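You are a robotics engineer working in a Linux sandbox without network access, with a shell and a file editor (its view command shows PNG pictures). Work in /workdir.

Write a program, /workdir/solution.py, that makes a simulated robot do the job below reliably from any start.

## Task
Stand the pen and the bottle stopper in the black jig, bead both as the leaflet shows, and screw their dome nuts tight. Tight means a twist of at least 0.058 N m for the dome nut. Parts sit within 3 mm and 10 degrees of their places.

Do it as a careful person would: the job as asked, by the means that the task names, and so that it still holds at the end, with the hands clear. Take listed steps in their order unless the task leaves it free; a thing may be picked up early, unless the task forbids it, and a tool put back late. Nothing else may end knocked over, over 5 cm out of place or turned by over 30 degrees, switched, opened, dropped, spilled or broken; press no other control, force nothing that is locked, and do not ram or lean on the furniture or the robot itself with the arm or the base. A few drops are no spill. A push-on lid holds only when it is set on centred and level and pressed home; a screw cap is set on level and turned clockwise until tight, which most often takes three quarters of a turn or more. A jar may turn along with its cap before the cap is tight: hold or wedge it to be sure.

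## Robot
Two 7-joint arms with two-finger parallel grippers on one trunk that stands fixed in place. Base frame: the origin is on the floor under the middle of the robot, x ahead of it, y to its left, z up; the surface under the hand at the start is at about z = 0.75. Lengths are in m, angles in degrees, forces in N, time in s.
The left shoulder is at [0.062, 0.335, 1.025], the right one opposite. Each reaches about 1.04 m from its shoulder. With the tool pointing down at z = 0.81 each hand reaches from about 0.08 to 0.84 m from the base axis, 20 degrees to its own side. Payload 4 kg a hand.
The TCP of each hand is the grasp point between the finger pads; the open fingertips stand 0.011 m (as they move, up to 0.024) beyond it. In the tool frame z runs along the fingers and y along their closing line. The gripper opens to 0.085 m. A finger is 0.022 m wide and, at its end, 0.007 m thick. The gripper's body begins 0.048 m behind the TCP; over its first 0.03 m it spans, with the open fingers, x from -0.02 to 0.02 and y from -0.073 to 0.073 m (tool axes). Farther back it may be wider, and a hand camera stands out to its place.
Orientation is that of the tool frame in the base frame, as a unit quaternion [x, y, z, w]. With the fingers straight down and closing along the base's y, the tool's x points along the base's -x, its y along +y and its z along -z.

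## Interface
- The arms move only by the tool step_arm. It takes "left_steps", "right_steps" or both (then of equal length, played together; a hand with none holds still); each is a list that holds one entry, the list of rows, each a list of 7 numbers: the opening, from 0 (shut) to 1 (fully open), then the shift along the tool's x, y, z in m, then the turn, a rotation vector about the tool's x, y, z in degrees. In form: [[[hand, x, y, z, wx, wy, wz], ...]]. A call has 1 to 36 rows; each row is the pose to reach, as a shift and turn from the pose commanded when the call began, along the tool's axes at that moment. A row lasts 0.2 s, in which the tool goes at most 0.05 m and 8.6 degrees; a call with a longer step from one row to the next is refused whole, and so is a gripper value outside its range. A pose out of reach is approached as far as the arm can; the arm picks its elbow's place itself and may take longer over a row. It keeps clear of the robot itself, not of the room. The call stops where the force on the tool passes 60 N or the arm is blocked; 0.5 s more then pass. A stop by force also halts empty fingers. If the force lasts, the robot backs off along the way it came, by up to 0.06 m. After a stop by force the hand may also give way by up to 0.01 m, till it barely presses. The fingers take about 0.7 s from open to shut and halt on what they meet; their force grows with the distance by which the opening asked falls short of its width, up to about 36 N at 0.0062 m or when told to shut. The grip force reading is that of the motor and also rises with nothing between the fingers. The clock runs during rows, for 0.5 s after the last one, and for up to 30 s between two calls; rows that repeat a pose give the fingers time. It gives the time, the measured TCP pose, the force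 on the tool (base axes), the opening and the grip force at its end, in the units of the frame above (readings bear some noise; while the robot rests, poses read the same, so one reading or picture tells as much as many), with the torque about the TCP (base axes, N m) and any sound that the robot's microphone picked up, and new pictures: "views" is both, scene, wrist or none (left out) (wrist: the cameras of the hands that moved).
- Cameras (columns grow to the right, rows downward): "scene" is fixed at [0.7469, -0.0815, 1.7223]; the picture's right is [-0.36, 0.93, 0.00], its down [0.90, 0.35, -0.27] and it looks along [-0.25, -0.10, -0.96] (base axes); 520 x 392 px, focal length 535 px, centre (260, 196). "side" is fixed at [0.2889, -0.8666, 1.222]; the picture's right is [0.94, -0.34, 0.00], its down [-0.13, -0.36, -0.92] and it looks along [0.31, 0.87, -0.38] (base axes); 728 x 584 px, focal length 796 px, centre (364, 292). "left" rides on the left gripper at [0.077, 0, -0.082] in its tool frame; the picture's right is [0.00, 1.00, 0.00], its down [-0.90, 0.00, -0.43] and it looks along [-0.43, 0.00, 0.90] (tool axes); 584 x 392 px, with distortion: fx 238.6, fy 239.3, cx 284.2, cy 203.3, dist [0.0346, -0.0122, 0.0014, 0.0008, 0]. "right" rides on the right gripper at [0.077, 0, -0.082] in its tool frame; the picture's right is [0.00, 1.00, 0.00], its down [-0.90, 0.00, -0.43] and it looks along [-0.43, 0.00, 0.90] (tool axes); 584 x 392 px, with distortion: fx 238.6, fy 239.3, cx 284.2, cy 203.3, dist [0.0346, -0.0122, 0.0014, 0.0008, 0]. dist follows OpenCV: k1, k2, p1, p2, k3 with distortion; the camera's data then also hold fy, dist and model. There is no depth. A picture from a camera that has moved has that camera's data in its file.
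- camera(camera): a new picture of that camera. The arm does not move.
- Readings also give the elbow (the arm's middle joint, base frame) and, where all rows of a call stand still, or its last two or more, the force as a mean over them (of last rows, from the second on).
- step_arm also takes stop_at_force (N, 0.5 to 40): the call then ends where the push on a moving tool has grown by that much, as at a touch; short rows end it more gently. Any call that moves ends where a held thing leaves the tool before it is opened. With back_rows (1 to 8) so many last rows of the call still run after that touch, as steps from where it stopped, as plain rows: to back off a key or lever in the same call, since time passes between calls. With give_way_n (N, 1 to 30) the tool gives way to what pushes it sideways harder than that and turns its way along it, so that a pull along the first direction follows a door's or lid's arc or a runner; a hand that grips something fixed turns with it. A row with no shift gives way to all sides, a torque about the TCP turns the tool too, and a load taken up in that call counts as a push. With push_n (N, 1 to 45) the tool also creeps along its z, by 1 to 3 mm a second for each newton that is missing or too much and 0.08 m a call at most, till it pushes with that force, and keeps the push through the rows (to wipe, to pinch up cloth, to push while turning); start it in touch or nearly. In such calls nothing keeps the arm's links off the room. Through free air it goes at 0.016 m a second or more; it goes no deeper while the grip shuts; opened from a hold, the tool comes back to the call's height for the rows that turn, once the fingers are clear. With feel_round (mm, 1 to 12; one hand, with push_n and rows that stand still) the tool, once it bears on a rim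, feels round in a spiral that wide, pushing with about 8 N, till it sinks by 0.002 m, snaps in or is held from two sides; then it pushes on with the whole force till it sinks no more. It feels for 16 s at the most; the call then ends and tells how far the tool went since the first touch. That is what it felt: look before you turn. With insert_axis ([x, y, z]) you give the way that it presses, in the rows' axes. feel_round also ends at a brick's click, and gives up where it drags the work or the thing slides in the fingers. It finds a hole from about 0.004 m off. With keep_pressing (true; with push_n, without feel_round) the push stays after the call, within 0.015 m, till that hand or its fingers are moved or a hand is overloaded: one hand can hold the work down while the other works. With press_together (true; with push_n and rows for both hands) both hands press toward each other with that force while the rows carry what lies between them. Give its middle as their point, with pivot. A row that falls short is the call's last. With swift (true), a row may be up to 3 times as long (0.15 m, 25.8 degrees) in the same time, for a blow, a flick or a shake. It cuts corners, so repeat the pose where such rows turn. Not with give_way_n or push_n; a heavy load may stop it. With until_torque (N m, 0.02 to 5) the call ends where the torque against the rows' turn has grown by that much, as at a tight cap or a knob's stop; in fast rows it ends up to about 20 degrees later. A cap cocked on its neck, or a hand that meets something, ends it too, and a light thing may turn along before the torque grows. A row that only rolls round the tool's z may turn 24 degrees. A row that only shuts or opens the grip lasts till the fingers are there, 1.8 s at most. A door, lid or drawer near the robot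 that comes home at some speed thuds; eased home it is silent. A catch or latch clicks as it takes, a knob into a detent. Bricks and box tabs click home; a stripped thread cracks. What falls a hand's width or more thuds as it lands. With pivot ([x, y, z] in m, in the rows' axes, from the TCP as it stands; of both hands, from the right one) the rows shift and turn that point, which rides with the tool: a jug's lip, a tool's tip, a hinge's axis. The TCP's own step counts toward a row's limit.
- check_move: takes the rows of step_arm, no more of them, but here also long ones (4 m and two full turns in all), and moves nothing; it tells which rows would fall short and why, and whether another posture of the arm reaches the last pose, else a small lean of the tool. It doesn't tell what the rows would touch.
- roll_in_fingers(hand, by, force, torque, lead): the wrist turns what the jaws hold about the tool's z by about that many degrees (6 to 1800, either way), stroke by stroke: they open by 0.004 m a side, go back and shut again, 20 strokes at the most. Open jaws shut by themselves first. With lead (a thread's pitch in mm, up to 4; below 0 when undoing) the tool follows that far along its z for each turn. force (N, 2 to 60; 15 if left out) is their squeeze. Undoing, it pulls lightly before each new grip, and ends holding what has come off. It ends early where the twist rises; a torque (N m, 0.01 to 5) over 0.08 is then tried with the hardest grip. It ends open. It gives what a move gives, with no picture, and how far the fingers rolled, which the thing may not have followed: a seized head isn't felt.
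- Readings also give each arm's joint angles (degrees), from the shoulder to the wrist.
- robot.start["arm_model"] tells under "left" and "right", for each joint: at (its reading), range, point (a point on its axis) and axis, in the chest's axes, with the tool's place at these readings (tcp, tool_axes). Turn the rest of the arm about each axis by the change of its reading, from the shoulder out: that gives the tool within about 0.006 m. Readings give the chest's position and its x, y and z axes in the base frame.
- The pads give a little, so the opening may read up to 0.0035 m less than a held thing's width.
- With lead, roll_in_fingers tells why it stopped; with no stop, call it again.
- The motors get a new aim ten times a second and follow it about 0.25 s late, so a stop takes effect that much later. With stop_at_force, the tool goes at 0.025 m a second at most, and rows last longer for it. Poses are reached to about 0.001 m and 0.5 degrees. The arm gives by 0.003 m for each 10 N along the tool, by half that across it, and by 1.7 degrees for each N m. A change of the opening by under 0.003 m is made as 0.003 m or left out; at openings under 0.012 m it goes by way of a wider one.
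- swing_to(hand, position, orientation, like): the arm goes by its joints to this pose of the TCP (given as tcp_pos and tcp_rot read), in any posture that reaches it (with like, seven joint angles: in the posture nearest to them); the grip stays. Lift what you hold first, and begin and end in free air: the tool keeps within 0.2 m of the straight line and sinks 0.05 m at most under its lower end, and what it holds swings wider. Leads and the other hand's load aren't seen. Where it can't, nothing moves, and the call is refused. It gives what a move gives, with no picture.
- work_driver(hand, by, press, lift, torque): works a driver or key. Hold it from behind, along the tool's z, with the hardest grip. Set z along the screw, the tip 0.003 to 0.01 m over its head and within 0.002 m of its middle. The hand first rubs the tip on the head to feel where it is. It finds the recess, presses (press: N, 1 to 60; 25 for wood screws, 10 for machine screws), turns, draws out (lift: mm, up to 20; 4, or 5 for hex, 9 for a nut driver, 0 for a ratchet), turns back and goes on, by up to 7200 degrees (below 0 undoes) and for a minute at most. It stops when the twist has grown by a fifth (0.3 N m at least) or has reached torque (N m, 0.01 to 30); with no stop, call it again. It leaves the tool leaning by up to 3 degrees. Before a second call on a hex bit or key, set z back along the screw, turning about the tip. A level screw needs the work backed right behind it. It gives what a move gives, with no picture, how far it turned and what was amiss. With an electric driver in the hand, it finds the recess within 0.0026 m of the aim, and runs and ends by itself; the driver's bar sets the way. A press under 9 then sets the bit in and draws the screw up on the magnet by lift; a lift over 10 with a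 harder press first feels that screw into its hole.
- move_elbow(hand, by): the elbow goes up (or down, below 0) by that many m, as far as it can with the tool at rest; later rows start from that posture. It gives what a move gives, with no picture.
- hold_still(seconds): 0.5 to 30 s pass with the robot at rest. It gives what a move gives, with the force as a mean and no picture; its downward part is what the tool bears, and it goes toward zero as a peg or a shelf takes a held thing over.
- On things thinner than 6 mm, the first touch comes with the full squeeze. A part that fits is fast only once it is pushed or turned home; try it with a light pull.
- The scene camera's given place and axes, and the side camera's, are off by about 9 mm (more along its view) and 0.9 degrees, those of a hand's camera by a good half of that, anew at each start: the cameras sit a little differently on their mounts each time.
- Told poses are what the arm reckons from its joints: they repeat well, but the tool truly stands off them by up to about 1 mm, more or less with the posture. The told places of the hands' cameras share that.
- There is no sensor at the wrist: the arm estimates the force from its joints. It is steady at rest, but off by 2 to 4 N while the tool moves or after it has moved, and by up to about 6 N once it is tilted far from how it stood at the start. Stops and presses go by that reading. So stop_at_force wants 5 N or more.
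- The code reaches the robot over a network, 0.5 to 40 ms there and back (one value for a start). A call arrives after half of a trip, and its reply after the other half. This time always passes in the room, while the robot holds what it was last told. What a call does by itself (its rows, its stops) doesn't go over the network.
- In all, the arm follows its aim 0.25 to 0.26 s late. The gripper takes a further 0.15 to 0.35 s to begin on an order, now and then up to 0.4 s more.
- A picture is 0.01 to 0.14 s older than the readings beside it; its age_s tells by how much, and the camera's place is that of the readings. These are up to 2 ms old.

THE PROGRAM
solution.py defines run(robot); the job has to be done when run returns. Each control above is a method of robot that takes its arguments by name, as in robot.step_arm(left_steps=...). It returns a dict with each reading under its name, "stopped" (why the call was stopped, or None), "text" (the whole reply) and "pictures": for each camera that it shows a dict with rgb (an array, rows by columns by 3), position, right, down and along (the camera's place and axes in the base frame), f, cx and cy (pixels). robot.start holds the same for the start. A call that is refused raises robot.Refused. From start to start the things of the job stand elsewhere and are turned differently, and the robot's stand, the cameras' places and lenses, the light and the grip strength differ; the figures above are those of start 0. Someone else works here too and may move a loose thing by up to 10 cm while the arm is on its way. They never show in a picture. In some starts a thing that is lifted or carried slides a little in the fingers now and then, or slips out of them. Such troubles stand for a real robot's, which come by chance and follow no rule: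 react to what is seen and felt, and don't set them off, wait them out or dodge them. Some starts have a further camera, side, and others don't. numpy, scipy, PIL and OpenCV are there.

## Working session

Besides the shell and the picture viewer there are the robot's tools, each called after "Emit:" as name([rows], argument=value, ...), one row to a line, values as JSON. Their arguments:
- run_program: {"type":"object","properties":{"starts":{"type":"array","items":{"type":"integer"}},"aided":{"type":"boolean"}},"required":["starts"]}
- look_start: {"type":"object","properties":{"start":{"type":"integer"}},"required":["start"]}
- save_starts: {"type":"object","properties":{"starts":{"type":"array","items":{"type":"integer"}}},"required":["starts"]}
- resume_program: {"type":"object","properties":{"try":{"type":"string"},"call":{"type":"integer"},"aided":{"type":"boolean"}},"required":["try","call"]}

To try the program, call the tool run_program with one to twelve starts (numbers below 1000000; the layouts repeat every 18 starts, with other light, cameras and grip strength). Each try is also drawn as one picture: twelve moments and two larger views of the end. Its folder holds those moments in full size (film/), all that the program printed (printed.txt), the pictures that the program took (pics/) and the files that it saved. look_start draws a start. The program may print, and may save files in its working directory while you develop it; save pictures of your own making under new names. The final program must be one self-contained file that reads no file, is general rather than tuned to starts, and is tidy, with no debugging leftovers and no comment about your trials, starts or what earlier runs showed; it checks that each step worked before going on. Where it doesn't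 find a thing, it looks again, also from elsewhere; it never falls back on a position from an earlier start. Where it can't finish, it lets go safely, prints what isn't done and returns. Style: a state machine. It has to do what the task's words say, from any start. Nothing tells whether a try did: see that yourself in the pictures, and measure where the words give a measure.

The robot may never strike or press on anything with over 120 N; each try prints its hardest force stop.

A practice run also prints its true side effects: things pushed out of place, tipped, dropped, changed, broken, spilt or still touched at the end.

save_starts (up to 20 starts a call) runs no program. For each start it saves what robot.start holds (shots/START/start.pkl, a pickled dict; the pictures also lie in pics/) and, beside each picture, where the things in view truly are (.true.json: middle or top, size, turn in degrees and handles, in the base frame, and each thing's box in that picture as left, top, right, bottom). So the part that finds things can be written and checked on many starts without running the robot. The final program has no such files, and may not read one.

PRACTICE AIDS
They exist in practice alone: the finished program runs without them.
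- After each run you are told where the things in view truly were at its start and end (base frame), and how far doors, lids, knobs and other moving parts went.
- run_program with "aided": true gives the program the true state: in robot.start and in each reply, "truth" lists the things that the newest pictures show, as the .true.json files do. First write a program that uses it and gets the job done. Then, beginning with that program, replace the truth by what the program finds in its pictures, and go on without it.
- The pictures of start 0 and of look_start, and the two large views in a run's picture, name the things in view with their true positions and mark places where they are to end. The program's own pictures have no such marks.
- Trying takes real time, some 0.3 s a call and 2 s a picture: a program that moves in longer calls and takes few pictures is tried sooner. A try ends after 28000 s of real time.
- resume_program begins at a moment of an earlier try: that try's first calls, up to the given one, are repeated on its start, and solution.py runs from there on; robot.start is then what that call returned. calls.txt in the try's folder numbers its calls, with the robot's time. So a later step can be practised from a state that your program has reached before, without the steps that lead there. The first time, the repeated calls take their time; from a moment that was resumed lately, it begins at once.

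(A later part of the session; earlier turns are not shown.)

```bash
cd /workdir && cat src/b_arm.py && cat dev/job0.py
```

```text
class Trouble(Exception):
    """Something that keeps a step from being done."""


class Link:
    """The robot together with its latest readings."""

    def __init__(self, robot):
        self.robot, self.readings = robot, robot.start

    def call(self, control, **arguments):
        self.readings = getattr(self.robot, control)(**arguments)
        return self.readings

    def picture(self, camera):
        return self.robot.camera(camera=camera)["pictures"][camera]


class Arm:
    """One arm with its gripper."""

    MARGIN = 8.0

    def __init__(self, link, bench, name):
        self.link, self.bench, self.name, self.partner = link, bench, name, None
        self.chain = Chain(link.robot.start, name)
        self.opening = min(self.width, STROKE)
        self.home = Pose(at(self.chain.shoulder + [0.36, 0.065 * self.chain.side, 0], CRUISE + 0.05), lean(0, 20))

    def reading(self, key):
        return self.link.readings[f"{self.name}_{key}"]

    @property
    def pose(self):
        return Pose(np.array(self.reading("tcp_pos"), float), Rotation.from_quat(self.reading("tcp_rot")).as_matrix())

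    @property
    def joints(self):
        return np.array(self.reading("joint angles"), float)

    @property
    def width(self):
        return self.reading("gripper_width")

    def heading(self, place):
        return bearing(place - self.chain.shoulder)

    def play(self, rows, **options):
        rows = [[self.opening / STROKE, *map(float, row)] for row in rows]
        return not self.link.call("step_arm", **{f"{self.name}_steps": [rows]}, **options)["stopped"]

    def glide(self, *poses, step=0.045, opening=None, **options):
        """Move through the poses in straight lines; False if the arm was stopped on the way."""
        if opening is not None:
            self.opening = opening
        ahead = trace([self.pose, *poses], step)
        while ahead:
            origin, rows = self.pose, []
            while ahead and len(rows) < 35 and (not rows or np.linalg.norm(rows[-1][3:]) < 165):
                pose = ahead.pop(0)
                rows.append(np.r_[origin.local(pose.p), rotvec(origin.R.T @ pose.R)])
            if not self.play(rows + rows[-1:], **options):
                return False
        return True

    def settle(self, pose):
        """Move to the pose and take out what error is left."""
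        return self.glide(pose, step=0.02) and (np.linalg.norm(self.pose.p - pose.p) < 0.6 * MM or self.glide(pose))

    def feel(self, pose, force=6):
        """Move gently towards the pose; True if something was touched on the way."""
        return not self.glide(pose, step=0.002, stop_at_force=force)

    def grip(self, opening):
        self.opening = opening
        self.play([np.zeros(6)] * 2)
        return self.width

    def swing(self, joints):
        """Go by the joints, in stretches short enough to keep to the straight way between the postures."""
        first = self.joints
        count = int(np.ceil(np.abs(joints - first).max() / 75))
        for k in range(1, count + 1):
            like = first + (joints - first) * k / count
            pose = self.chain.forward(like)[0]
            try:
                self.link.call("swing_to", hand=self.name, position=pose.p.tolist(), like=like.tolist(),
                               orientation=Rotation.from_matrix(pose.R).as_quat().tolist())
            except self.link.robot.Refused:
                if k == count:
                    return False
        return not self.link.readings["stopped"]

    def postures(self, path):
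        """Postures at the path's first pose from which the rest can be followed, the easiest first."""
        found = []
        for swivel, flip in product((35, 50, 20, 65), (1, -1)):
            joints = self.chain.posture(path[0], swivel, flip)
            if self.chain.margin(joints) > self.MARGIN:
                margin = self.chain.path_margin(joints, path[1:])
                if margin > self.MARGIN:
                    found.append((np.abs(joints - self.joints).max() / 10 - min(margin, 25), joints))
        return [joints for _, joints in sorted(found, key=lambda pair: pair[0])]

    def rise(self):
        if self.pose.p[2] < CRUISE - 0.003:
            self.glide(self.pose.raised_to(CRUISE))

    def gates(self, pose):
        """Poses in free air, behind and above the given one, at which the arm may change its posture."""
        back = unit(flat(self.chain.shoulder - pose.p))
        gates = [pose.moved(back * behind + EZ * above) for behind, above in ((0.1, 0.05), (0.04, 0.08), (0, 0.08))]
        return [gate for gate in gates if self.chain.slack(gate) > 0] + [pose]

    def gap(self, poses):
        """The least gap between this hand, at these poses, and the bench or the other arm."""
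        balls = hand_balls(STROKE)
        elbow, wrist = self.partner.chain.forward(self.partner.joints)[1][[3, 5]]
        others = np.vstack([self.partner.pose.world(balls[:, :3]), np.linspace(elbow, wrist, 7)])
        radii = balls[:, 3, None] + np.r_[balls[:, 3], [0.05] * 7]
        gaps = [(np.linalg.norm(pose.world(balls[:, :3])[:, None] - others, axis=2) - radii).min() for pose in poses]
        return min(self.bench.clearance(poses, STROKE), *gaps)

    def sweep_gap(self, joints):
        return self.gap([self.chain.forward(q)[0] for q in np.linspace(self.joints, joints, 20)])

    def enter(self, path):
        """Bring the hand, through free air, to the path's first pose in a posture fit for all of the path."""
        self.rise()
        for by_way_of_home in (False, True):
            if by_way_of_home:
                self.retire()
            if self.chain.path_margin(self.joints, path) > self.MARGIN and self.glide(path[0]):
                return
            for gate in self.gates(path[0]):
                for joints in self.postures([gate, *path]):
                    if self.sweep_gap(joints) > 0.03 and self.swing(joints) and self.glide(path[0]):
                        return
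        raise Trouble(f"the {self.name} arm finds no way to its place")

    def retire(self):
        """Go to the waiting place at the arm's own side."""
        if np.linalg.norm(self.pose.p - self.home.p) < 0.01 and angle_between(self.pose.R[:, 0], self.home.R[:, 0]) < 5:
            return
        self.rise()
        if self.chain.path_margin(self.joints, [self.home]) > self.MARGIN and self.glide(self.home):
            return
        joints = self.chain.posture(self.home, 35, 1)
        if self.sweep_gap(joints) < 0.08:
            self.glide(*[gate for gate in self.gates(self.pose) if self.chain.path_margin(self.joints, [gate]) > 0][:1])
        if not self.swing(joints):
            raise Trouble(f"the {self.name} arm can't get to its waiting place")


# ---------------------------------------------------------------- what is known of the bench


@dataclass
class Thing:
    """A part as it was seen: the middle of its foot or point, and the way its axis runs from there."""
    kind: str
    base: np.ndarray
    axis: np.ndarray = field(default_factory=lambda: EZ)
    score: float = 0.0

    @property
    def shape(self):
        return SHAPES[self.kind]

    @property
    def middle(self):
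        return self.base + self.axis * self.shape.length / 2

    @property
    def upright(self):
        return self.axis[2] > 0.95

    def columns(self):
        """Upright cylinders (x, y, radius, top) that cover it."""
        if self.upright:
            return [(*self.base[:2], self.shape.width / 2, self.base[2] + self.shape.length)]
        places = [(self.base + self.axis * s * MM, r * MM) for piece in self.shape.pieces
                  for s, r in np.linspace(piece[0], piece[-1], 5)]
        return [(*p[:2], max(r, 0.007), p[2] + max(r, 0.007)) for p, r in places]


@dataclass
class Post:
    """A socket of the jig and what stands in it."""
    name: str
    place: np.ndarray
    stands: bool = False
    beads: list = field(default_factory=list)
    tight: bool = False

    @property
    def socket(self):
        return SOCKETS[self.name]

    @property
    def tip(self):
        return self.socket.foot + SHAPES[self.name].length

    @property
    def seat(self):
        return self.socket.seat + sum(SHAPES[kind].length for kind in self.beads)

    def columns(self):
        columns = [(self.socket.radius, self.socket.top)]
        if self.stands:
            columns += [(0.0125, self.socket.seat), (0.011, self.seat), (0.004, self.tip)]
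        return [(*self.place[:2], radius, top) for radius, top in columns]


class Bench:
    """The jig, the tray round it and the loose parts."""

    def __init__(self):
        self.frame = None
        self.posts = {}
        self.loose = []

    def set_jig(self, middle, heading):
        self.frame = Pose(flat(middle), turn(EZ, heading))
        for name, socket in SOCKETS.items():
            place = self.frame.world([0, socket.side, 0])
            self.posts.setdefault(name, Post(name, place)).place = place

    def ground(self, points):
        """Height of the mat or the table under the points."""
        local = self.frame.local(points)
        return np.where((np.abs(local[..., 0]) < TRAY[0]) & (np.abs(local[..., 1]) < TRAY[1]), MAT, TABLE)

    def clearance(self, poses, opening, without=()):
        """The least gap between the hand at these poses and what stands about; the fingertips may touch down."""
        balls = hand_balls(opening)
        centres = np.concatenate([pose.world(balls[:, :3]) for pose in poses])
        radii, fingers = np.tile(balls[:, 3], len(poses)), np.tile(balls[:, 2] > -0.025, len(poses))
        if self.frame is None:
            return (centres[:, 2] - radii).min() - MAT - 0.1
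        local = self.frame.local(centres)
        back = TRAY[0] + np.minimum(0.41 * (centres[:, 2] - TABLE), 0.085)
        gaps = [(back - local[:, 0] - radii).min(), (centres[:, 2] - radii - self.ground(centres))[~fingers].min()]
        columns = [(*self.frame.world([0, y, 0])[:2], PLATE[0], MAT + 0.010) for y in (-0.05, 0, 0.05)]
        for thing in [*self.posts.values(), *self.loose]:
            if not any(thing is other for other in without):
                columns += thing.columns()
        for x, y, radius, top in columns:
            aside, above = np.hypot(centres[:, 0] - x, centres[:, 1] - y) - radius, centres[:, 2] - top
            gap = np.hypot(np.maximum(aside, 0), np.maximum(above, 0)) + np.minimum(np.maximum(aside, above), 0)
            gaps.append((gap - radii).min())
        return min(gaps)

import pickle
class Job:
    def __init__(s, robot):
        s.link=Link(robot); s.bench=Bench(); s.arms=[Arm(s.link,s.bench,n) for n in ('left','right')]; s.arms[0].partner,s.arms[1].partner=s.arms[::-1]; s.log=[]; s.truth=robot.start.get('truth',[]); s.n=0
        s.calls=[]
        call=s.link.call
        def logged(control,**a):
            r=call(control,**a)
            if r.get('truth'): s.truth=r['truth']
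            s.calls.append((control,{k:v for k,v in a.items() if not k.endswith('_steps')},{k:v for k,v in r.items() if k not in('pictures','arm_model')}))
            x=' | '.join(l for l in r['text'].split('\n') if l and not l.startswith(('clock','left_','right_','chest','left joints','right joints')))
            if x and 'changed by as much' not in x and not x.startswith('fingers rolled'): print('   !',r['clock'],x[:200])
            return r
        s.link.call=logged
    def snap(s,cam,tag):
        r=s.link.robot.camera(camera=cam)
        if r.get('truth'): s.truth=r['truth']
        s.log.append(dict(tag=tag,cam=cam,pic=r['pictures'][cam],read={k:v for k,v in s.link.readings.items() if k not in('pictures','arm_model','truth')},truth=r.get('truth'),beads={n:list(p.beads) for n,p in s.bench.posts.items()}))
    def save(s):
        pickle.dump(dict(log=s.log,calls=s.calls),open('log.pkl','wb'))
    def kind(s,t):
        for k in SHAPES:
            if k in t['name']: return k
    def things(s,kind): return [t for t in s.truth if s.kind(t)==kind]
    def use(s,arm):
        for o in s.arms:
            if o is not arm: o.retire()
    def other(s,arm): return s.arms[1-s.arms.index(arm)]
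    def nearest(s,kind,p):
        return min(s.things(kind),key=lambda t:np.linalg.norm(np.array(t['centre'])-p),default=None)
    def inhand(s,arm,kind,tag):
        t=s.nearest(kind,arm.pose.p)
        if t: print('   ',tag,s.link.readings['clock'],(arm.pose.local(t['centre'])*1000).round(1),'tilt',t['tilt'],'w',arm.width)
        return t
    def survey(s):
        t=s.things('pen')[0]; c=np.array(t['centre'])+[-0.081,-0.005,0]
        s.bench.set_jig(c,0)
        for a in s.arms: a.retire()
        for a in s.arms:
            s.use(a); side=a.chain.side
            p=Pose(at(c+[-0.06,0.10*side,0],CRUISE),lean(0,20)); R=lean(a.heading(c),20)
            q=Pose.putting([0,0,FINGERTIP],at(c,MAT+0.08)-0.04*unit(flat(R[:,0])),R)
            a.enter([p,q]); s.snap(a.name,'survey'); a.glide(q.raised_to(CRUISE),q,opening=0.035); s.snap(a.name,'sockets')
    def stand(s,name):
        post=s.bench.posts[name]; k=post.socket; a=s.arms[1]; o=s.other(a)
        if name=='pen': a.retire()
        W=Pose.putting([0,0,0.16],at(s.bench.posts['pen'].place,MAT+0.04),lean(-55,68))
        try:
            if name=='pen': o.enter([W.raised_to(CRUISE),W])
            o.glide(W)
        except Trouble as e: print(e)
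        def see():
            t=s.things(name)[0]
            return Thing(name,np.array(t['centre'])+[0,SHAPES[name].length/2,0],-EY)
        th=see(); best=[]
        G=np.array([-PAD+k.bite*0.707,0,FINGERTIP-k.bite*0.707])
        for roll,hd in product((0,-8,8,-15,15),(40,20,60)):
            R0=turn(th.axis,roll)@lean(bearing(-th.axis),45); R1=align(th.axis,EZ)@R0; R1=turn(EZ,hd-bearing(R1[:,2]))@R1
            P=Pose.putting(G,th.base+th.axis*k.grasp,R0); Q=Pose.putting(G,at(post.place,k.top+k.grasp),R1)
            path=[P.raised_to(CRUISE),P,P.raised_to(CRUISE),Q.raised_to(CRUISE+0.01),Q.moved(-EZ*0.04)]
            if min(a.chain.slack(x) for x in path)>0 and a.postures(path): break
        else: raise Trouble('no grasp')
        print(name,'roll',roll,'hd',hd)
        op=k.girth+0.02
        a.opening=op; a.enter(path)
        a.glide(Pose(P.p+[0,0,0.07],R0)); s.snap(a.name,'lying '+name)
        th2=see()
        if np.linalg.norm(th2.base-th.base)>0.003: print('MOVED',s.things(name)); s.snap('scene','moved')
        P=Pose.putting(G,th2.base+th2.axis*k.grasp,R0)
        a.glide(P.moved(EZ*0.025)); s.snap(a.name,'lying2 '+name); a.feel(P); a.grip(0); s.inhand(a,name,'grip'); s.snap(a.name,'grip '+name)
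        a.glide(P.moved(EZ*0.02),step=0.01); a.glide(P.raised_to(CRUISE)); s.inhand(a,name,'up'); a.glide(Q.raised_to(CRUISE+0.01)); s.inhand(a,name,'turned')
        if a.width<0.005: print('LOST',s.things(name)); s.snap('scene','lost'); raise Trouble('lost')
        a.glide(Q.moved(EZ*0.03)); a.settle(Q.moved(EZ*0.008)); t=s.inhand(a,name,'over'); s.snap(a.name,'over '+name)
        s.snap(o.name,'watch '+name)
        depth=min(k.top-k.foot+0.001,k.grasp-0.0156-0.0015)
        touched=a.feel(Q.moved(-EZ*depth),10); print('    in',touched,((a.pose.p-Q.p)*1000).round(1),s.things(name)[0]['centre'],s.things(name)[0]['tilt'])
        a.grip(op); s.snap(o.name,'watch2 '+name); t=s.things(name)[0]; print('    stood',t['centre'],t['tilt'],t['foot_top_z'])
        post.stands=True
        B=a.pose.moved(-R1[:,2]*0.06); a.glide(B); s.snap(a.name,'stood '+name); a.glide(B.raised_to(CRUISE+0.01))
        a.glide(Pose(at(B.p,CRUISE+0.01),R0))
    def bead(s,name,kind):
        post=s.bench.posts[name]; shape=SHAPES[kind]
        for attempt in range(3):
            c=[t for t in s.things(kind) if t['centre'][2]<0.80 and t['centre'][2]>0.74 and t['tilt']<10]
            if not c:
                for a in s.arms: a.retire()
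                s.snap('scene','search')
                c=[t for t in s.things(kind) if t['centre'][2]<0.80 and t['centre'][2]>0.74 and t['tilt']<10]
                if not c: print('NO',kind,s.things(kind)); return
            opts=[]; op=shape.width+0.014
            for t,a,tilt in product(c,s.arms,(20,27)):
                foot=at(t['centre'],s.bench.ground(np.array(t['centre'])))
                R=lean(a.heading(foot),tilt); G=R.T@(R@[-PAD,0,FINGERTIP]+unit(flat(R[:,0]))*0.005-EZ*0.0012); P=Pose.putting(G,foot,R)
                if a.chain.slack(P.raised_to(CRUISE))<0: continue
                for dh in (0,10,-10,20,-20,30,-30):
                    Q=Pose.putting(G,at(post.place,post.tip),lean(a.heading(post.place)+dh,tilt))
                    if a.chain.slack(Q.raised_to(CRUISE))<0: continue
                    gap=s.bench.clearance([Q,Q.moved(EZ*(post.seat-post.tip)/2),Q.moved(EZ*(post.seat-post.tip))],op,[post])
                    opts.append((np.linalg.norm(flat(foot-a.chain.shoulder))+0.3*np.linalg.norm(flat(foot-post.place))+0.02*(tilt-20)+0.002*abs(dh)-20*min(gap,0.015)+0.05*(np.linalg.norm(a.pose.p-a.home.p)<0.02),t,a,P,Q,G,gap,dh,tilt))
            _,t,a,P,Q,G,gap,dh,tilt=min(opts,key=lambda o:o[0])
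            print(name,kind,a.name,t['centre'],'gap',round(gap,3),dh,tilt)
            s.use(a); a.opening=op; fw=unit(flat(P.R[:,0]))
            a.enter([P.raised_to(CRUISE),P,P.raised_to(CRUISE),Q.raised_to(CRUISE),Q])
            a.glide(P.moved(EZ*0.035-fw*0.025)); s.snap(a.name,'hover '+kind)
            t2=s.nearest(kind,np.array(t['centre']))
            if t2 is None or np.linalg.norm(np.array(t2['centre'])-t['centre'])>0.003:
                print('MOVED',t2); a.rise(); s.snap(a.name,'moved'); continue
            a.glide(P.moved(EZ*0.018)); a.feel(P); a.grip(0); s.inhand(a,kind,'grip')
            if a.width<0.005: print('EMPTY',s.things(kind)); a.grip(op); a.rise(); s.snap(a.name,'empty'); continue
            fw=unit(flat(Q.R[:,0])); sd=Q.R[:,1]; H=Q.moved(EZ*0.012-fw*0.022)
            ok=a.glide(P.moved(EZ*0.02),P.raised_to(CRUISE),H.raised_to(CRUISE).moved(sd*0.035),H.moved(sd*0.035)); s.inhand(a,kind,'carried')
            if ok:
                s.snap(a.name,f'rodA {name} {kind}'); ok=a.glide(H.moved(-sd*0.035),step=0.025)
            if ok:
                s.snap(a.name,f'rodB {name} {kind}'); ok=a.glide(H,step=0.02)
            if not ok or a.width<0.005:
                print('LOST',s.link.readings['clock'],a.pose.p,a.width,[(t['centre'],t['tilt']) for t in s.things(kind)]); a.grip(op); a.rise(); s.snap(a.name,'lost'); a.retire(); s.snap('scene','lost')
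                print('  lies',[(t['centre'],t['tilt']) for t in s.things(kind)]); continue
            s.snap(a.name,f'rodC {name} {kind}'); t=s.inhand(a,kind,'before')
            off=flat(np.array(t['centre'])-a.pose.world(G)); off*=np.linalg.norm(off)>0.0015
            r=s.things(name)[0]; print('    rod',r['centre'],r['tilt'])
            for o in [0*EX]+[turn(EZ,k*60)@fw*0.0028 for k in (0,3,1,4,2,5)]:
                T=Q.moved(o-off); a.settle(T.moved(EZ*0.005))
                touched=a.feel(T.moved(-EZ*(0.007 if kind!='nut' else 0.0055))); dz=a.pose.p[2]-Q.p[2]
                print('    try',(o*1000).round(1)[:2],touched,round(dz*1000,1))
                if dz<(-0.004 if kind!='nut' else -0.0015): break
                if a.width<0.005: break
                a.glide(a.pose.raised_to(Q.p[2]+0.005))
            else:
                print('NOT ON'); s.snap(a.name,'noton'); a.rise(); a.glide(P.raised_to(CRUISE),P.moved(EZ*0.02)); a.feel(P); a.grip(op); a.rise(); continue
            if kind=='nut':
                T=a.pose.moved(-EZ*0.0005); foot=T.world(G)
                a.glide(*[Pose.putting(G,foot,turn(EZ,-d)@T.R) for d in range(6,49,6)])
            else:
                a.glide(Q.moved(EZ*(post.seat-post.tip+0.002)-off),step=0.005,stop_at_force=8)
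            a.grip(op-0.003); t=s.nearest(kind,a.pose.world(G)); print('    end',t['centre'],t['foot_top_z'],t['tilt'])
            post.beads.append(kind)
            a.glide(a.pose.raised_to(CRUISE)); s.snap(a.name,f'after {name} {kind}'); return
    def tighten(s,name):
        post=s.bench.posts[name]; k=post.socket
        if post.beads[-1:]!=['nut']: return
        a=min(s.arms,key=lambda a:np.linalg.norm(flat(post.place-a.chain.shoulder))); h=s.other(a); s.use(h)
        opts=[]
        for hd,tilt in product((0,10,-10,20,-20,30,-30),(80,75)):
            H=Pose.putting([0,0,0.012],at(post.place,k.hold),lean(hd,tilt)); B=H.moved(-H.R[:,2]*0.05); path=[B.raised_to(CRUISE+0.01),B,H]
            gap=s.bench.clearance([B,H],k.girth+0.025,[post])
            opts.append((0.1*abs(hd-h.heading(post.place))+(80-tilt)-1000*min(gap,0.012),path,hd,tilt,gap))
        for _,path,hd,tilt,gap in sorted(opts,key=lambda o:o[0]):
            if h.postures(path): break
        else: raise Trouble('no hold')
        print('hold',name,h.name,hd,tilt,round(gap,3))
        h.opening=k.girth+0.025; h.enter(path); h.glide(path[1]); s.snap(h.name,'holder '+name); h.glide(path[2].moved(-path[2].R[:,2]*0.02)); h.feel(path[2]); h.grip(0 if name=='pen' else k.girth-0.004); s.snap(h.name,'held '+name)
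        print('    held',h.width,h.reading('grip_force'),h.reading('ft_force'),np.round(h.joints))
        hd=a.heading(post.place)
        for tilt in np.arange(0,8,0.5):
            N=Pose.putting([0,0,FINGERTIP+0.002],at(post.place,post.tip-0.003),lean(hd,tilt))
            if a.chain.slack(N.moved(EZ*0.01))>0: break
        U=Pose.putting([0,0,FINGERTIP],at(post.place,CRUISE-0.01),lean(hd,tilt+4)); a.opening=0.03
        a.enter([U.moved(-0.02*unit(flat(U.R[:,0]))),U,N]); s.snap(a.name,'nut '+name)
        t=s.nearest('nut',at(post.place,post.tip)); print('    nut',t['centre'],t['tilt'],t['foot_top_z'],'lean',tilt)
        N=N.moved(flat(np.array(t['centre'])-post.place)); a.glide(U); a.settle(N); a.grip(0.0115); print('    w',a.width)
        stops=0
        for i in range(8):
            r=s.link.call('roll_in_fingers',hand=a.name,by=1200,force=20,torque=TIGHT,lead=PITCH)
            t=s.nearest('nut',at(post.place,post.tip)); q=s.things(name)[0]
            print('    roll',r['clock'],r['text'].split('\n')[-1][:90],t['foot_top_z'],'rel',(t['yaw']-q['yaw'])%360,'part',q['yaw'],q['tilt'],a.pose.p.round(4))
            stops+='twist' in r['text']
            if stops==3 or t['centre'][2]<0.9: break
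        a.opening=0.03; a.grip(0.03); s.snap(h.name,'tight '+name); a.glide(U); a.retire()
        h.grip(k.girth+0.025); h.glide(path[1]); s.snap(h.name,'final '+name); h.glide(path[0])
    def run(s):
        try:
            s.survey()
            for n in ('pen','stopper'): s.stand(n); s.save()
            for row in LEAFLET:
                for n,k in zip(('pen','stopper'),row): s.bead(n,k); s.save()
            for n in ('pen','stopper'): s.tighten(n); s.save()
            for a in s.arms: a.retire()
            s.snap('scene','end')
        except Trouble as e: print('TROUBLE',e)
        s.save(); print('done',s.link.readings['clock'],'\n'*3)
def run(robot): Job(robot).run()
```

View /workdir/start0/pics/000_scene.png

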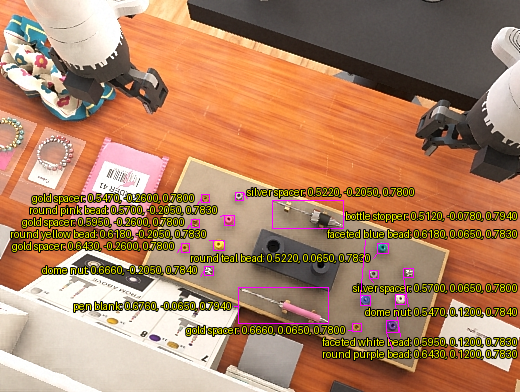

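```bash
cd /workdir && cat dev/show.py dev/cam.py dev/mont.py dev/mock.py && python3 -c "
import pickle
d=pickle.load(open('runs/014_start1/log.pkl','rb'))
print([(i,e['tag'],e['cam']) for i,e in enumerate(d['log'])])
print(d['log'][0]['truth'])
"
```

```text
import sys,pickle; sys.path.insert(0,'/workdir/dev')
from mont import *
# show.py run cols crop(x0,y0,x1,y1,scale | -) patterns...
runs=sys.argv[1].split(','); cols=int(sys.argv[2]); crop=sys.argv[3]; ims=[]
for run in runs:
  L=pickle.load(open(f'/workdir/runs/{run}/log.pkl','rb'))['log']
  for i,l in enumerate(L):
    if any((p.isdigit() and int(p)==i) or (not p.isdigit() and l['tag'].startswith(p)) for p in sys.argv[4:]):
        im=l['pic']['rgb'][:,:,::-1]
        if crop!='-':
            x0,y0,x1,y1,s=map(float,crop.split(',')); im=up(im[int(y0):int(y1),int(x0):int(x1)],s)
        im=np.ascontiguousarray(im); cv2.putText(im,f"{i} {l['tag']} {l['cam'][0]}",(3,14),0,0.5,(0,0,0),3); cv2.putText(im,f"{i} {l['tag']} {l['cam'][0]}",(3,14),0,0.5,(255,255,255),1); ims.append(im)
mont(ims,cols,'/workdir/v/a.png'); print(len(ims))
import numpy as np, cv2
from scipy.spatial.transform import Rotation as Rot
class Cam:
    def __init__(s,p,corr=None):
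        s.rgb=p['rgb']; s.c=np.array(p['position'],float)
        R=np.array([p['right'],p['down'],p['along']],float).T
        u,_,vt=np.linalg.svd(R); s.R=u@vt
        s.f=np.array([p['f'],p.get('fy',p['f'])]); s.pp=np.array([p['cx'],p['cy']],float); s.d=np.array(p.get('dist',np.zeros(5)),float)
        if corr is not None:
            s.c=s.c+s.R@corr[:3]; s.R=s.R@Rot.from_rotvec(corr[3:6]).as_matrix()
    def proj(s,P):
        q=(np.asarray(P,float)-s.c)@s.R; x=q[...,0]/q[...,2]; y=q[...,1]/q[...,2]
        k1,k2,p1,p2,k3=s.d; r=x*x+y*y; a=1+k1*r+k2*r*r+k3*r**3
        return np.stack([x*a+2*p1*x*y+p2*(r+2*x*x),y*a+p1*(r+2*y*y)+2*p2*x*y],-1)*s.f+s.pp
    def ray(s,uv):
        t=(np.asarray(uv,float)-s.pp)/s.f; x=t[...,0].copy(); y=t[...,1].copy(); k1,k2,p1,p2,k3=s.d
        for _ in range(8):
            r=x*x+y*y; a=1+k1*r+k2*r*r+k3*r**3
            x,y=(t[...,0]-2*p1*x*y-p2*(r+2*x*x))/a,(t[...,1]-p1*(r+2*y*y)-2*p2*x*y)/a
        return np.stack([x,y,np.ones_like(x)],-1)@s.R.T
    def onz(s,uv,z):
        d=s.ray(uv); return s.c+d*((z-s.c[2])/d[...,2])[...,None]
    def plane(s,o,a,b,na,nb,step,img=None):
        i,j=np.mgrid[0:nb,0:na]
        P=np.array(o)+j[...,None]*step*np.array(a)+i[...,None]*step*np.array(b)
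        uv=s.proj(P).astype(np.float32)
        return cv2.remap(s.rgb if img is None else img,uv[...,0],uv[...,1],cv2.INTER_CUBIC)
import pickle,cv2,numpy as np,sys
def mont(ims,cols,name):
    h=max(i.shape[0] for i in ims); w=max(i.shape[1] for i in ims)
    ims=[cv2.copyMakeBorder(i,0,h-i.shape[0],0,w-i.shape[1],cv2.BORDER_CONSTANT) for i in ims]
    while len(ims)%cols: ims.append(ims[0]*0)
    cv2.imwrite(name,np.vstack([np.hstack(ims[i:i+cols]) for i in range(0,len(ims),cols)]))
def up(im,s): return cv2.resize(np.ascontiguousarray(im),None,fx=s,fy=s,interpolation=cv2.INTER_CUBIC)
def grid(im,o0,o1,step,d=0.005,s0=1,s1=1):
    # cols: coordinate o0+s0*j*step ; rows o1+s1*i*step
    im=np.ascontiguousarray(im).copy(); h,w=im.shape[:2]
    for k in range(int(np.floor(min(o0,o0+s0*w*step)/d)),int(np.ceil(max(o0,o0+s0*w*step)/d))+1):
        j=int(round((k*d-o0)/step*s0)); big=k%2==0
        cv2.line(im,(j,0),(j,14 if big else 7),(0,0,255),1); cv2.line(im,(j,h),(j,h-10),(0,0,255),1)
        if big: cv2.putText(im,f'{k*d*1000:.0f}',(j-12,26),0,0.4,(255,0,0),1)
        for m in range(int(np.floor(min(o1,o1+s1*h*step)/d)),int(np.ceil(max(o1,o1+s1*h*step)/d))+1):
            i=int(round((m*d-o1)/step*s1)); cv2.circle(im,(j,i),1,(0,255,0),-1)
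    for m in range(int(np.floor(min(o1,o1+s1*h*step)/d)),int(np.ceil(max(o1,o1+s1*h*step)/d))+1):
        i=int(round((m*d-o1)/step*s1))
        if m%2==0: cv2.putText(im,f'{m*d*1000:.0f}',(0,i+4),0,0.4,(255,0,0),1)
    return im
"""kinematic stand-in for the robot: no pictures, no physics"""
import pickle,json,sys,copy
src=open('/workdir/solution.py').read(); exec(src)
class Refused(Exception): pass
class Mock:
    Refused=Refused
    def __init__(s,n):
        s.start=pickle.load(open(f'/workdir/shots/{n}/start.pkl','rb')); s.t=0; s.n=0
        s.ch={h:Chain(s.start,h) for h in('left','right')}; s.q={h:np.array(s.start[h+'_joint angles'],float) for h in s.ch}; s.w={h:0.085 for h in s.ch}
        T={}
        for f in ('scene','left','right','side'):
            try:
                d=json.load(open(f'/workdir/shots/{n}/pics/000_{f}.true.json')); d=d['things']
                for t in d: T[(t['name'],tuple(t['centre']))]=t
            except FileNotFoundError: pass
        s.truth=list(T.values()); s.held={}; s.start['truth']=s.truth; s.minm=99; s.swings=0
        for t in s.truth: t['tilt']=0
    def read(s,**k):
        s.n+=1; r=dict(stopped=None,text='',clock=round(s.t,1),truth=copy.deepcopy(s.truth))
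        for h in s.ch:
            P=s.ch[h].forward(s.q[h])[0]
            if h in s.held: s.held[h][0]['centre']=P.world(s.held[h][1]).round(4).tolist()
            r.update({h+'_tcp_pos':P.p,h+'_tcp_rot':Rotation.from_matrix(P.R).as_quat(),h+'_joint angles':s.q[h],h+'_gripper_width':s.w[h],h+'_grip_force':0,h+'_ft_force':[0,0,0]})
        r['truth']=copy.deepcopy(s.truth); r.update(k); return r
    def step_arm(s,left_steps=None,right_steps=None,**o):
        h='left' if left_steps else 'right'; rows=(left_steps or right_steps)[0]; assert len(rows)<=36
        P=s.ch[h].forward(s.q[h])[0]; last=P
        for r in rows:
            Q=Pose(P.world(r[1:4]),P.R@Rotation.from_rotvec(r[4:],degrees=True).as_matrix())
            assert np.linalg.norm(Q.p-last.p)<=0.05 and np.linalg.norm(rotvec(last.R.T@Q.R))<=8.6
            s.t+=max(0.2,np.linalg.norm(Q.p-last.p)/0.025 if 'stop_at_force' in o else 0); last=Q
            q=s.ch[h].follow(Q,s.q[h]); assert q is not None,'reach'
            m=np.minimum(q-s.ch[h].limits[:,0],s.ch[h].limits[:,1]-q).min(); s.minm=min(s.minm,m); assert m>0,('limit',q)
            s.q[h]=q
        w=rows[-1][0]*0.085; s.t+=0.5
        t=min(s.truth,key=lambda t:np.linalg.norm(Q.world([0,0,0.015])-t['centre']))
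        if w<0.005 and s.w[h]>0.02 and h not in s.held and Q.p[2]<0.83: s.held[h]=(t,Q.local(t['centre']))
        if w>0.02: s.held.pop(h,None)
        s.w[h]=max(w,0.012)
        return s.read()
    def swing_to(s,hand,position,orientation,like):
        s.t+=1+np.abs(s.q[hand]-like).max()/40; s.q[hand]=np.array(like); s.swings+=1; return s.read()
    def roll_in_fingers(s,**k): return s.read(text='twist')
    def camera(s,camera): return dict(pictures={camera:None},truth=copy.deepcopy(s.truth))
if __name__=='__main__':
    import io,contextlib,os; os.chdir('/tmp')
    for n in map(int,sys.argv[1:]):
        m=Mock(n); b=io.StringIO()
        try:
            with contextlib.redirect_stdout(b): run(m)
        except Exception as e: print(b.getvalue()[-600:]); import traceback; traceback.print_exc()
        L=b.getvalue().split('\n')
        print(n,'t',round(m.t),'calls',m.n,'swings',m.swings,'margin',round(m.minm),[l for l in L if l.startswith(('TROUBLE','NO','hold','pen roll','stopper roll','the '))], 'gap',min([float(l.split('gap ')[1].split()[0]) for l in L if 'gap ' in l]+[9]),[l.split()[-1] for l in L if 'lean' in l])
        if len(sys.argv)==2: print('\n'.join(l for l in L if not l.startswith('  ')))
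[(0, 'survey', 'left'), (1, 'sockets', 'left'), (2, 'survey', 'right'), (3, 'sockets', 'right'), (4, 'lying pen', 'right'), (5, 'lying2 pen', 'right'), (6, 'grip pen', 'right'), (7, 'over pen', 'right'), (8, 'watch pen', 'left'), (9, 'watch2 pen', 'left'), (10, 'stood pen', 'right'), (11, 'lying stopper', 'right'), (12, 'lying2 stopper', 'right'), (13, 'grip stopper', 'right'), (14, 'over stopper', 'right'), (15, 'watch stopper', 'left'), (16, 'watch2 stopper', 'left'), (17, 'stood stopper', 'right'), (18, 'hover pink', 'right'), (19, 'rodA pen pink', 'right'), (20, 'rodB pen pink', 'right'), (21, 'rodC pen pink', 'right'), (22, 'after pen pink', 'right'), (23, 'hover silver', 'right'), (24, 'rodA stopper silver', 'right'), (25, 'rodB stopper silver', 'right'), (26, 'rodC stopper silver', 'right'), (27, 'after stopper silver', 'right'), (28, 'hover gold', 'right'), (29, 'rodA pen gold', 'right'), (30, 'rodB pen gold', 'right'), (31, 'rodC pen gold', 'right'), (32, 'after pen gold', 'right'), (33, 'hover teal', 'left'), (34, 'rodA stopper teal', 'left'), (35, 'rodB stopper teal', 'left'), (36, 'rodC stopper teal', 'left'), (37, 'after stopper teal', 'left'), (38, 'hover white', 'left'), (39, 'rodA pen white', 'left'), (40, 'rodB pen white', 'left'), (41, 'rodC pen white', 'left'), (42, 'after pen white', 'left'), (43, 'hover gold', 'right'), (44, 'rodA stopper gold', 'right'), (45, 'rodB stopper gold', 'right'), (46, 'rodC stopper gold', 'right'), (47, 'after stopper gold', 'right'), (48, 'hover gold', 'right'), (49, 'rodA pen gold', 'right'), (50, 'rodB pen gold', 'right'), (51, 'rodC pen gold', 'right'), (52, 'after pen gold', 'right'), (53, 'hover blue', 'left'), (54, 'rodA stopper blue', 'left'), (55, 'rodB stopper blue', 'left'), (56, 'rodC stopper blue', 'left'), (57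, 'after stopper blue', 'left'), (58, 'hover purple', 'left'), (59, 'rodA pen purple', 'left'), (60, 'rodB pen purple', 'left'), (61, 'rodC pen purple', 'left'), (62, 'after pen purple', 'left'), (63, 'hover gold', 'left'), (64, 'rodA stopper gold', 'left'), (65, 'rodB stopper gold', 'left'), (66, 'rodC stopper gold', 'left'), (67, 'after stopper gold', 'left'), (68, 'hover silver', 'left'), (69, 'rodA pen silver', 'left'), (70, 'rodB pen silver', 'left'), (71, 'rodC pen silver', 'left'), (72, 'after pen silver', 'left'), (73, 'hover yellow', 'right'), (74, 'rodA stopper yellow', 'right'), (75, 'rodB stopper yellow', 'right'), (76, 'rodC stopper yellow', 'right'), (77, 'after stopper yellow', 'right'), (78, 'hover nut', 'left'), (79, 'rodA pen nut', 'left'), (80, 'rodB pen nut', 'left'), (81, 'rodC pen nut', 'left'), (82, 'after pen nut', 'left'), (83, 'hover nut', 'right'), (84, 'rodA stopper nut', 'right'), (85, 'rodB stopper nut', 'right'), (86, 'rodC stopper nut', 'right'), (87, 'after stopper nut', 'right'), (88, 'holder pen', 'right'), (89, 'held pen', 'right'), (90, 'nut pen', 'left'), (91, 'tight pen', 'right'), (92, 'final pen', 'right'), (93, 'holder stopper', 'left'), (94, 'held stopper', 'left'), (95, 'nut stopper', 'right'), (96, 'tight stopper', 'left'), (97, 'final stopper', 'left'), (98, 'end', 'scene')]
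[{'name': 'pen blank', 'centre': [0.676, 0.035, 0.794], 'size': [0.011, 0.011, 0.16], 'yaw': 0.0, 'tilt': 90, 'foot_top_z': [0.788, 0.8]}, {'name': 'round pink bead', 'centre': [0.57, -0.105, 0.783], 'size': [0.019, 0.019, 0.015], 'yaw': -90.0, 'tilt': 0, 'foot_top_z': [0.776, 0.791]}, {'name': 'gold spacer', 'centre': [0.666, 0.165, 0.78], 'size': [0.014, 0.014, 0.008], 'yaw': -90.0, 'tilt': 0, 'foot_top_z': [0.776, 0.784]}, {'name': 'faceted white bead', 'centre': [0.595, 0.22, 0.783], 'size': [0.017, 0.017, 0.014], 'yaw': -90.0, 'tilt': 0, 'foot_top_z': [0.776, 0.79]}, {'name': 'gold spacer', 'centre': [0.547, -0.16, 0.78], 'size': [0.014, 0.014, 0.008], 'yaw': -90.0, 'tilt': 0, 'foot_top_z': [0.776, 0.784]}, {'name': 'round purple bead', 'centre': [0.643, 0.22, 0.783], 'size': [0.019, 0.019, 0.015], 'yaw': -90.0, 'tilt': 0, 'foot_top_z': [0.776, 0.791]}, {'name': 'silver spacer', 'centre': [0.522, -0.105, 0.78], 'size': [0.014, 0.014, 0.008], 'yaw': -90.0, 'tilt': 0, 'foot_top_z': [0.776, 0.784]}, {'name': 'bottle stopper', 'centre': [0.512, 0.022, 0.794], 'size': [0.025, 0.025, 0.132], 'yaw': -177.0, 'tilt': 90, 'foot_top_z': [0.781, 0.807]}, {'name': 'silver spacer', 'centre': [0.57, 0.165, 0.78], 'size': [0.014, 0.014, 0.008], 'yaw': -90.0, 'tilt': 0, 'foot_top_z': [0.776, 0.784]}, {'name': 'round teal bead', 'centre': [0.522, 0.165, 0.783], 'size': [0.019, 0.019, 0.015], 'yaw': -90.0, 'tilt': 0, 'foot_top_z': [0.776, 0.791]}, {'name': 'gold spacer', 'centre': [0.595, -0.16, 0.78], 'size': [0.014, 0.014, 0.008], 'yaw': -90.0, 'tilt': 0, 'foot_top_z': [0.776, 0.784]}, {'name': 'faceted blue bead', 'centre': [0.618, 0.165, 0.783], 'size': [0.017, 0.017, 0.014], 'yaw': -90.0, 'tilt': 0, 'foot_top_z': [0.776, 0.79]}, {'name': 'gold spacer', 'centre': [0.643, -0.16, 0.78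], 'size': [0.014, 0.014, 0.008], 'yaw': -90.0, 'tilt': 0, 'foot_top_z': [0.776, 0.784]}, {'name': 'round yellow bead', 'centre': [0.618, -0.105, 0.783], 'size': [0.019, 0.019, 0.015], 'yaw': -90.0, 'tilt': 0, 'foot_top_z': [0.776, 0.791]}, {'name': 'dome nut', 'centre': [0.547, 0.22, 0.784], 'size': [0.015, 0.015, 0.017], 'yaw': -90.0, 'tilt': 0, 'foot_top_z': [0.776, 0.793]}, {'name': 'dome nut', 'centre': [0.666, -0.105, 0.784], 'size': [0.015, 0.015, 0.017], 'yaw': -90.0, 'tilt': 0, 'foot_top_z': [0.776, 0.793]}]
```

```bash
cd /workdir && python3 dev/show.py 014_start1 3 - 0 1 2 3 4 5 6 7 8 && cp v/a.png v/b.png && python3 dev/show.py 014_start1 3 - 38 39 40 41 42 43 44 46 47
```

```text
9
9
```

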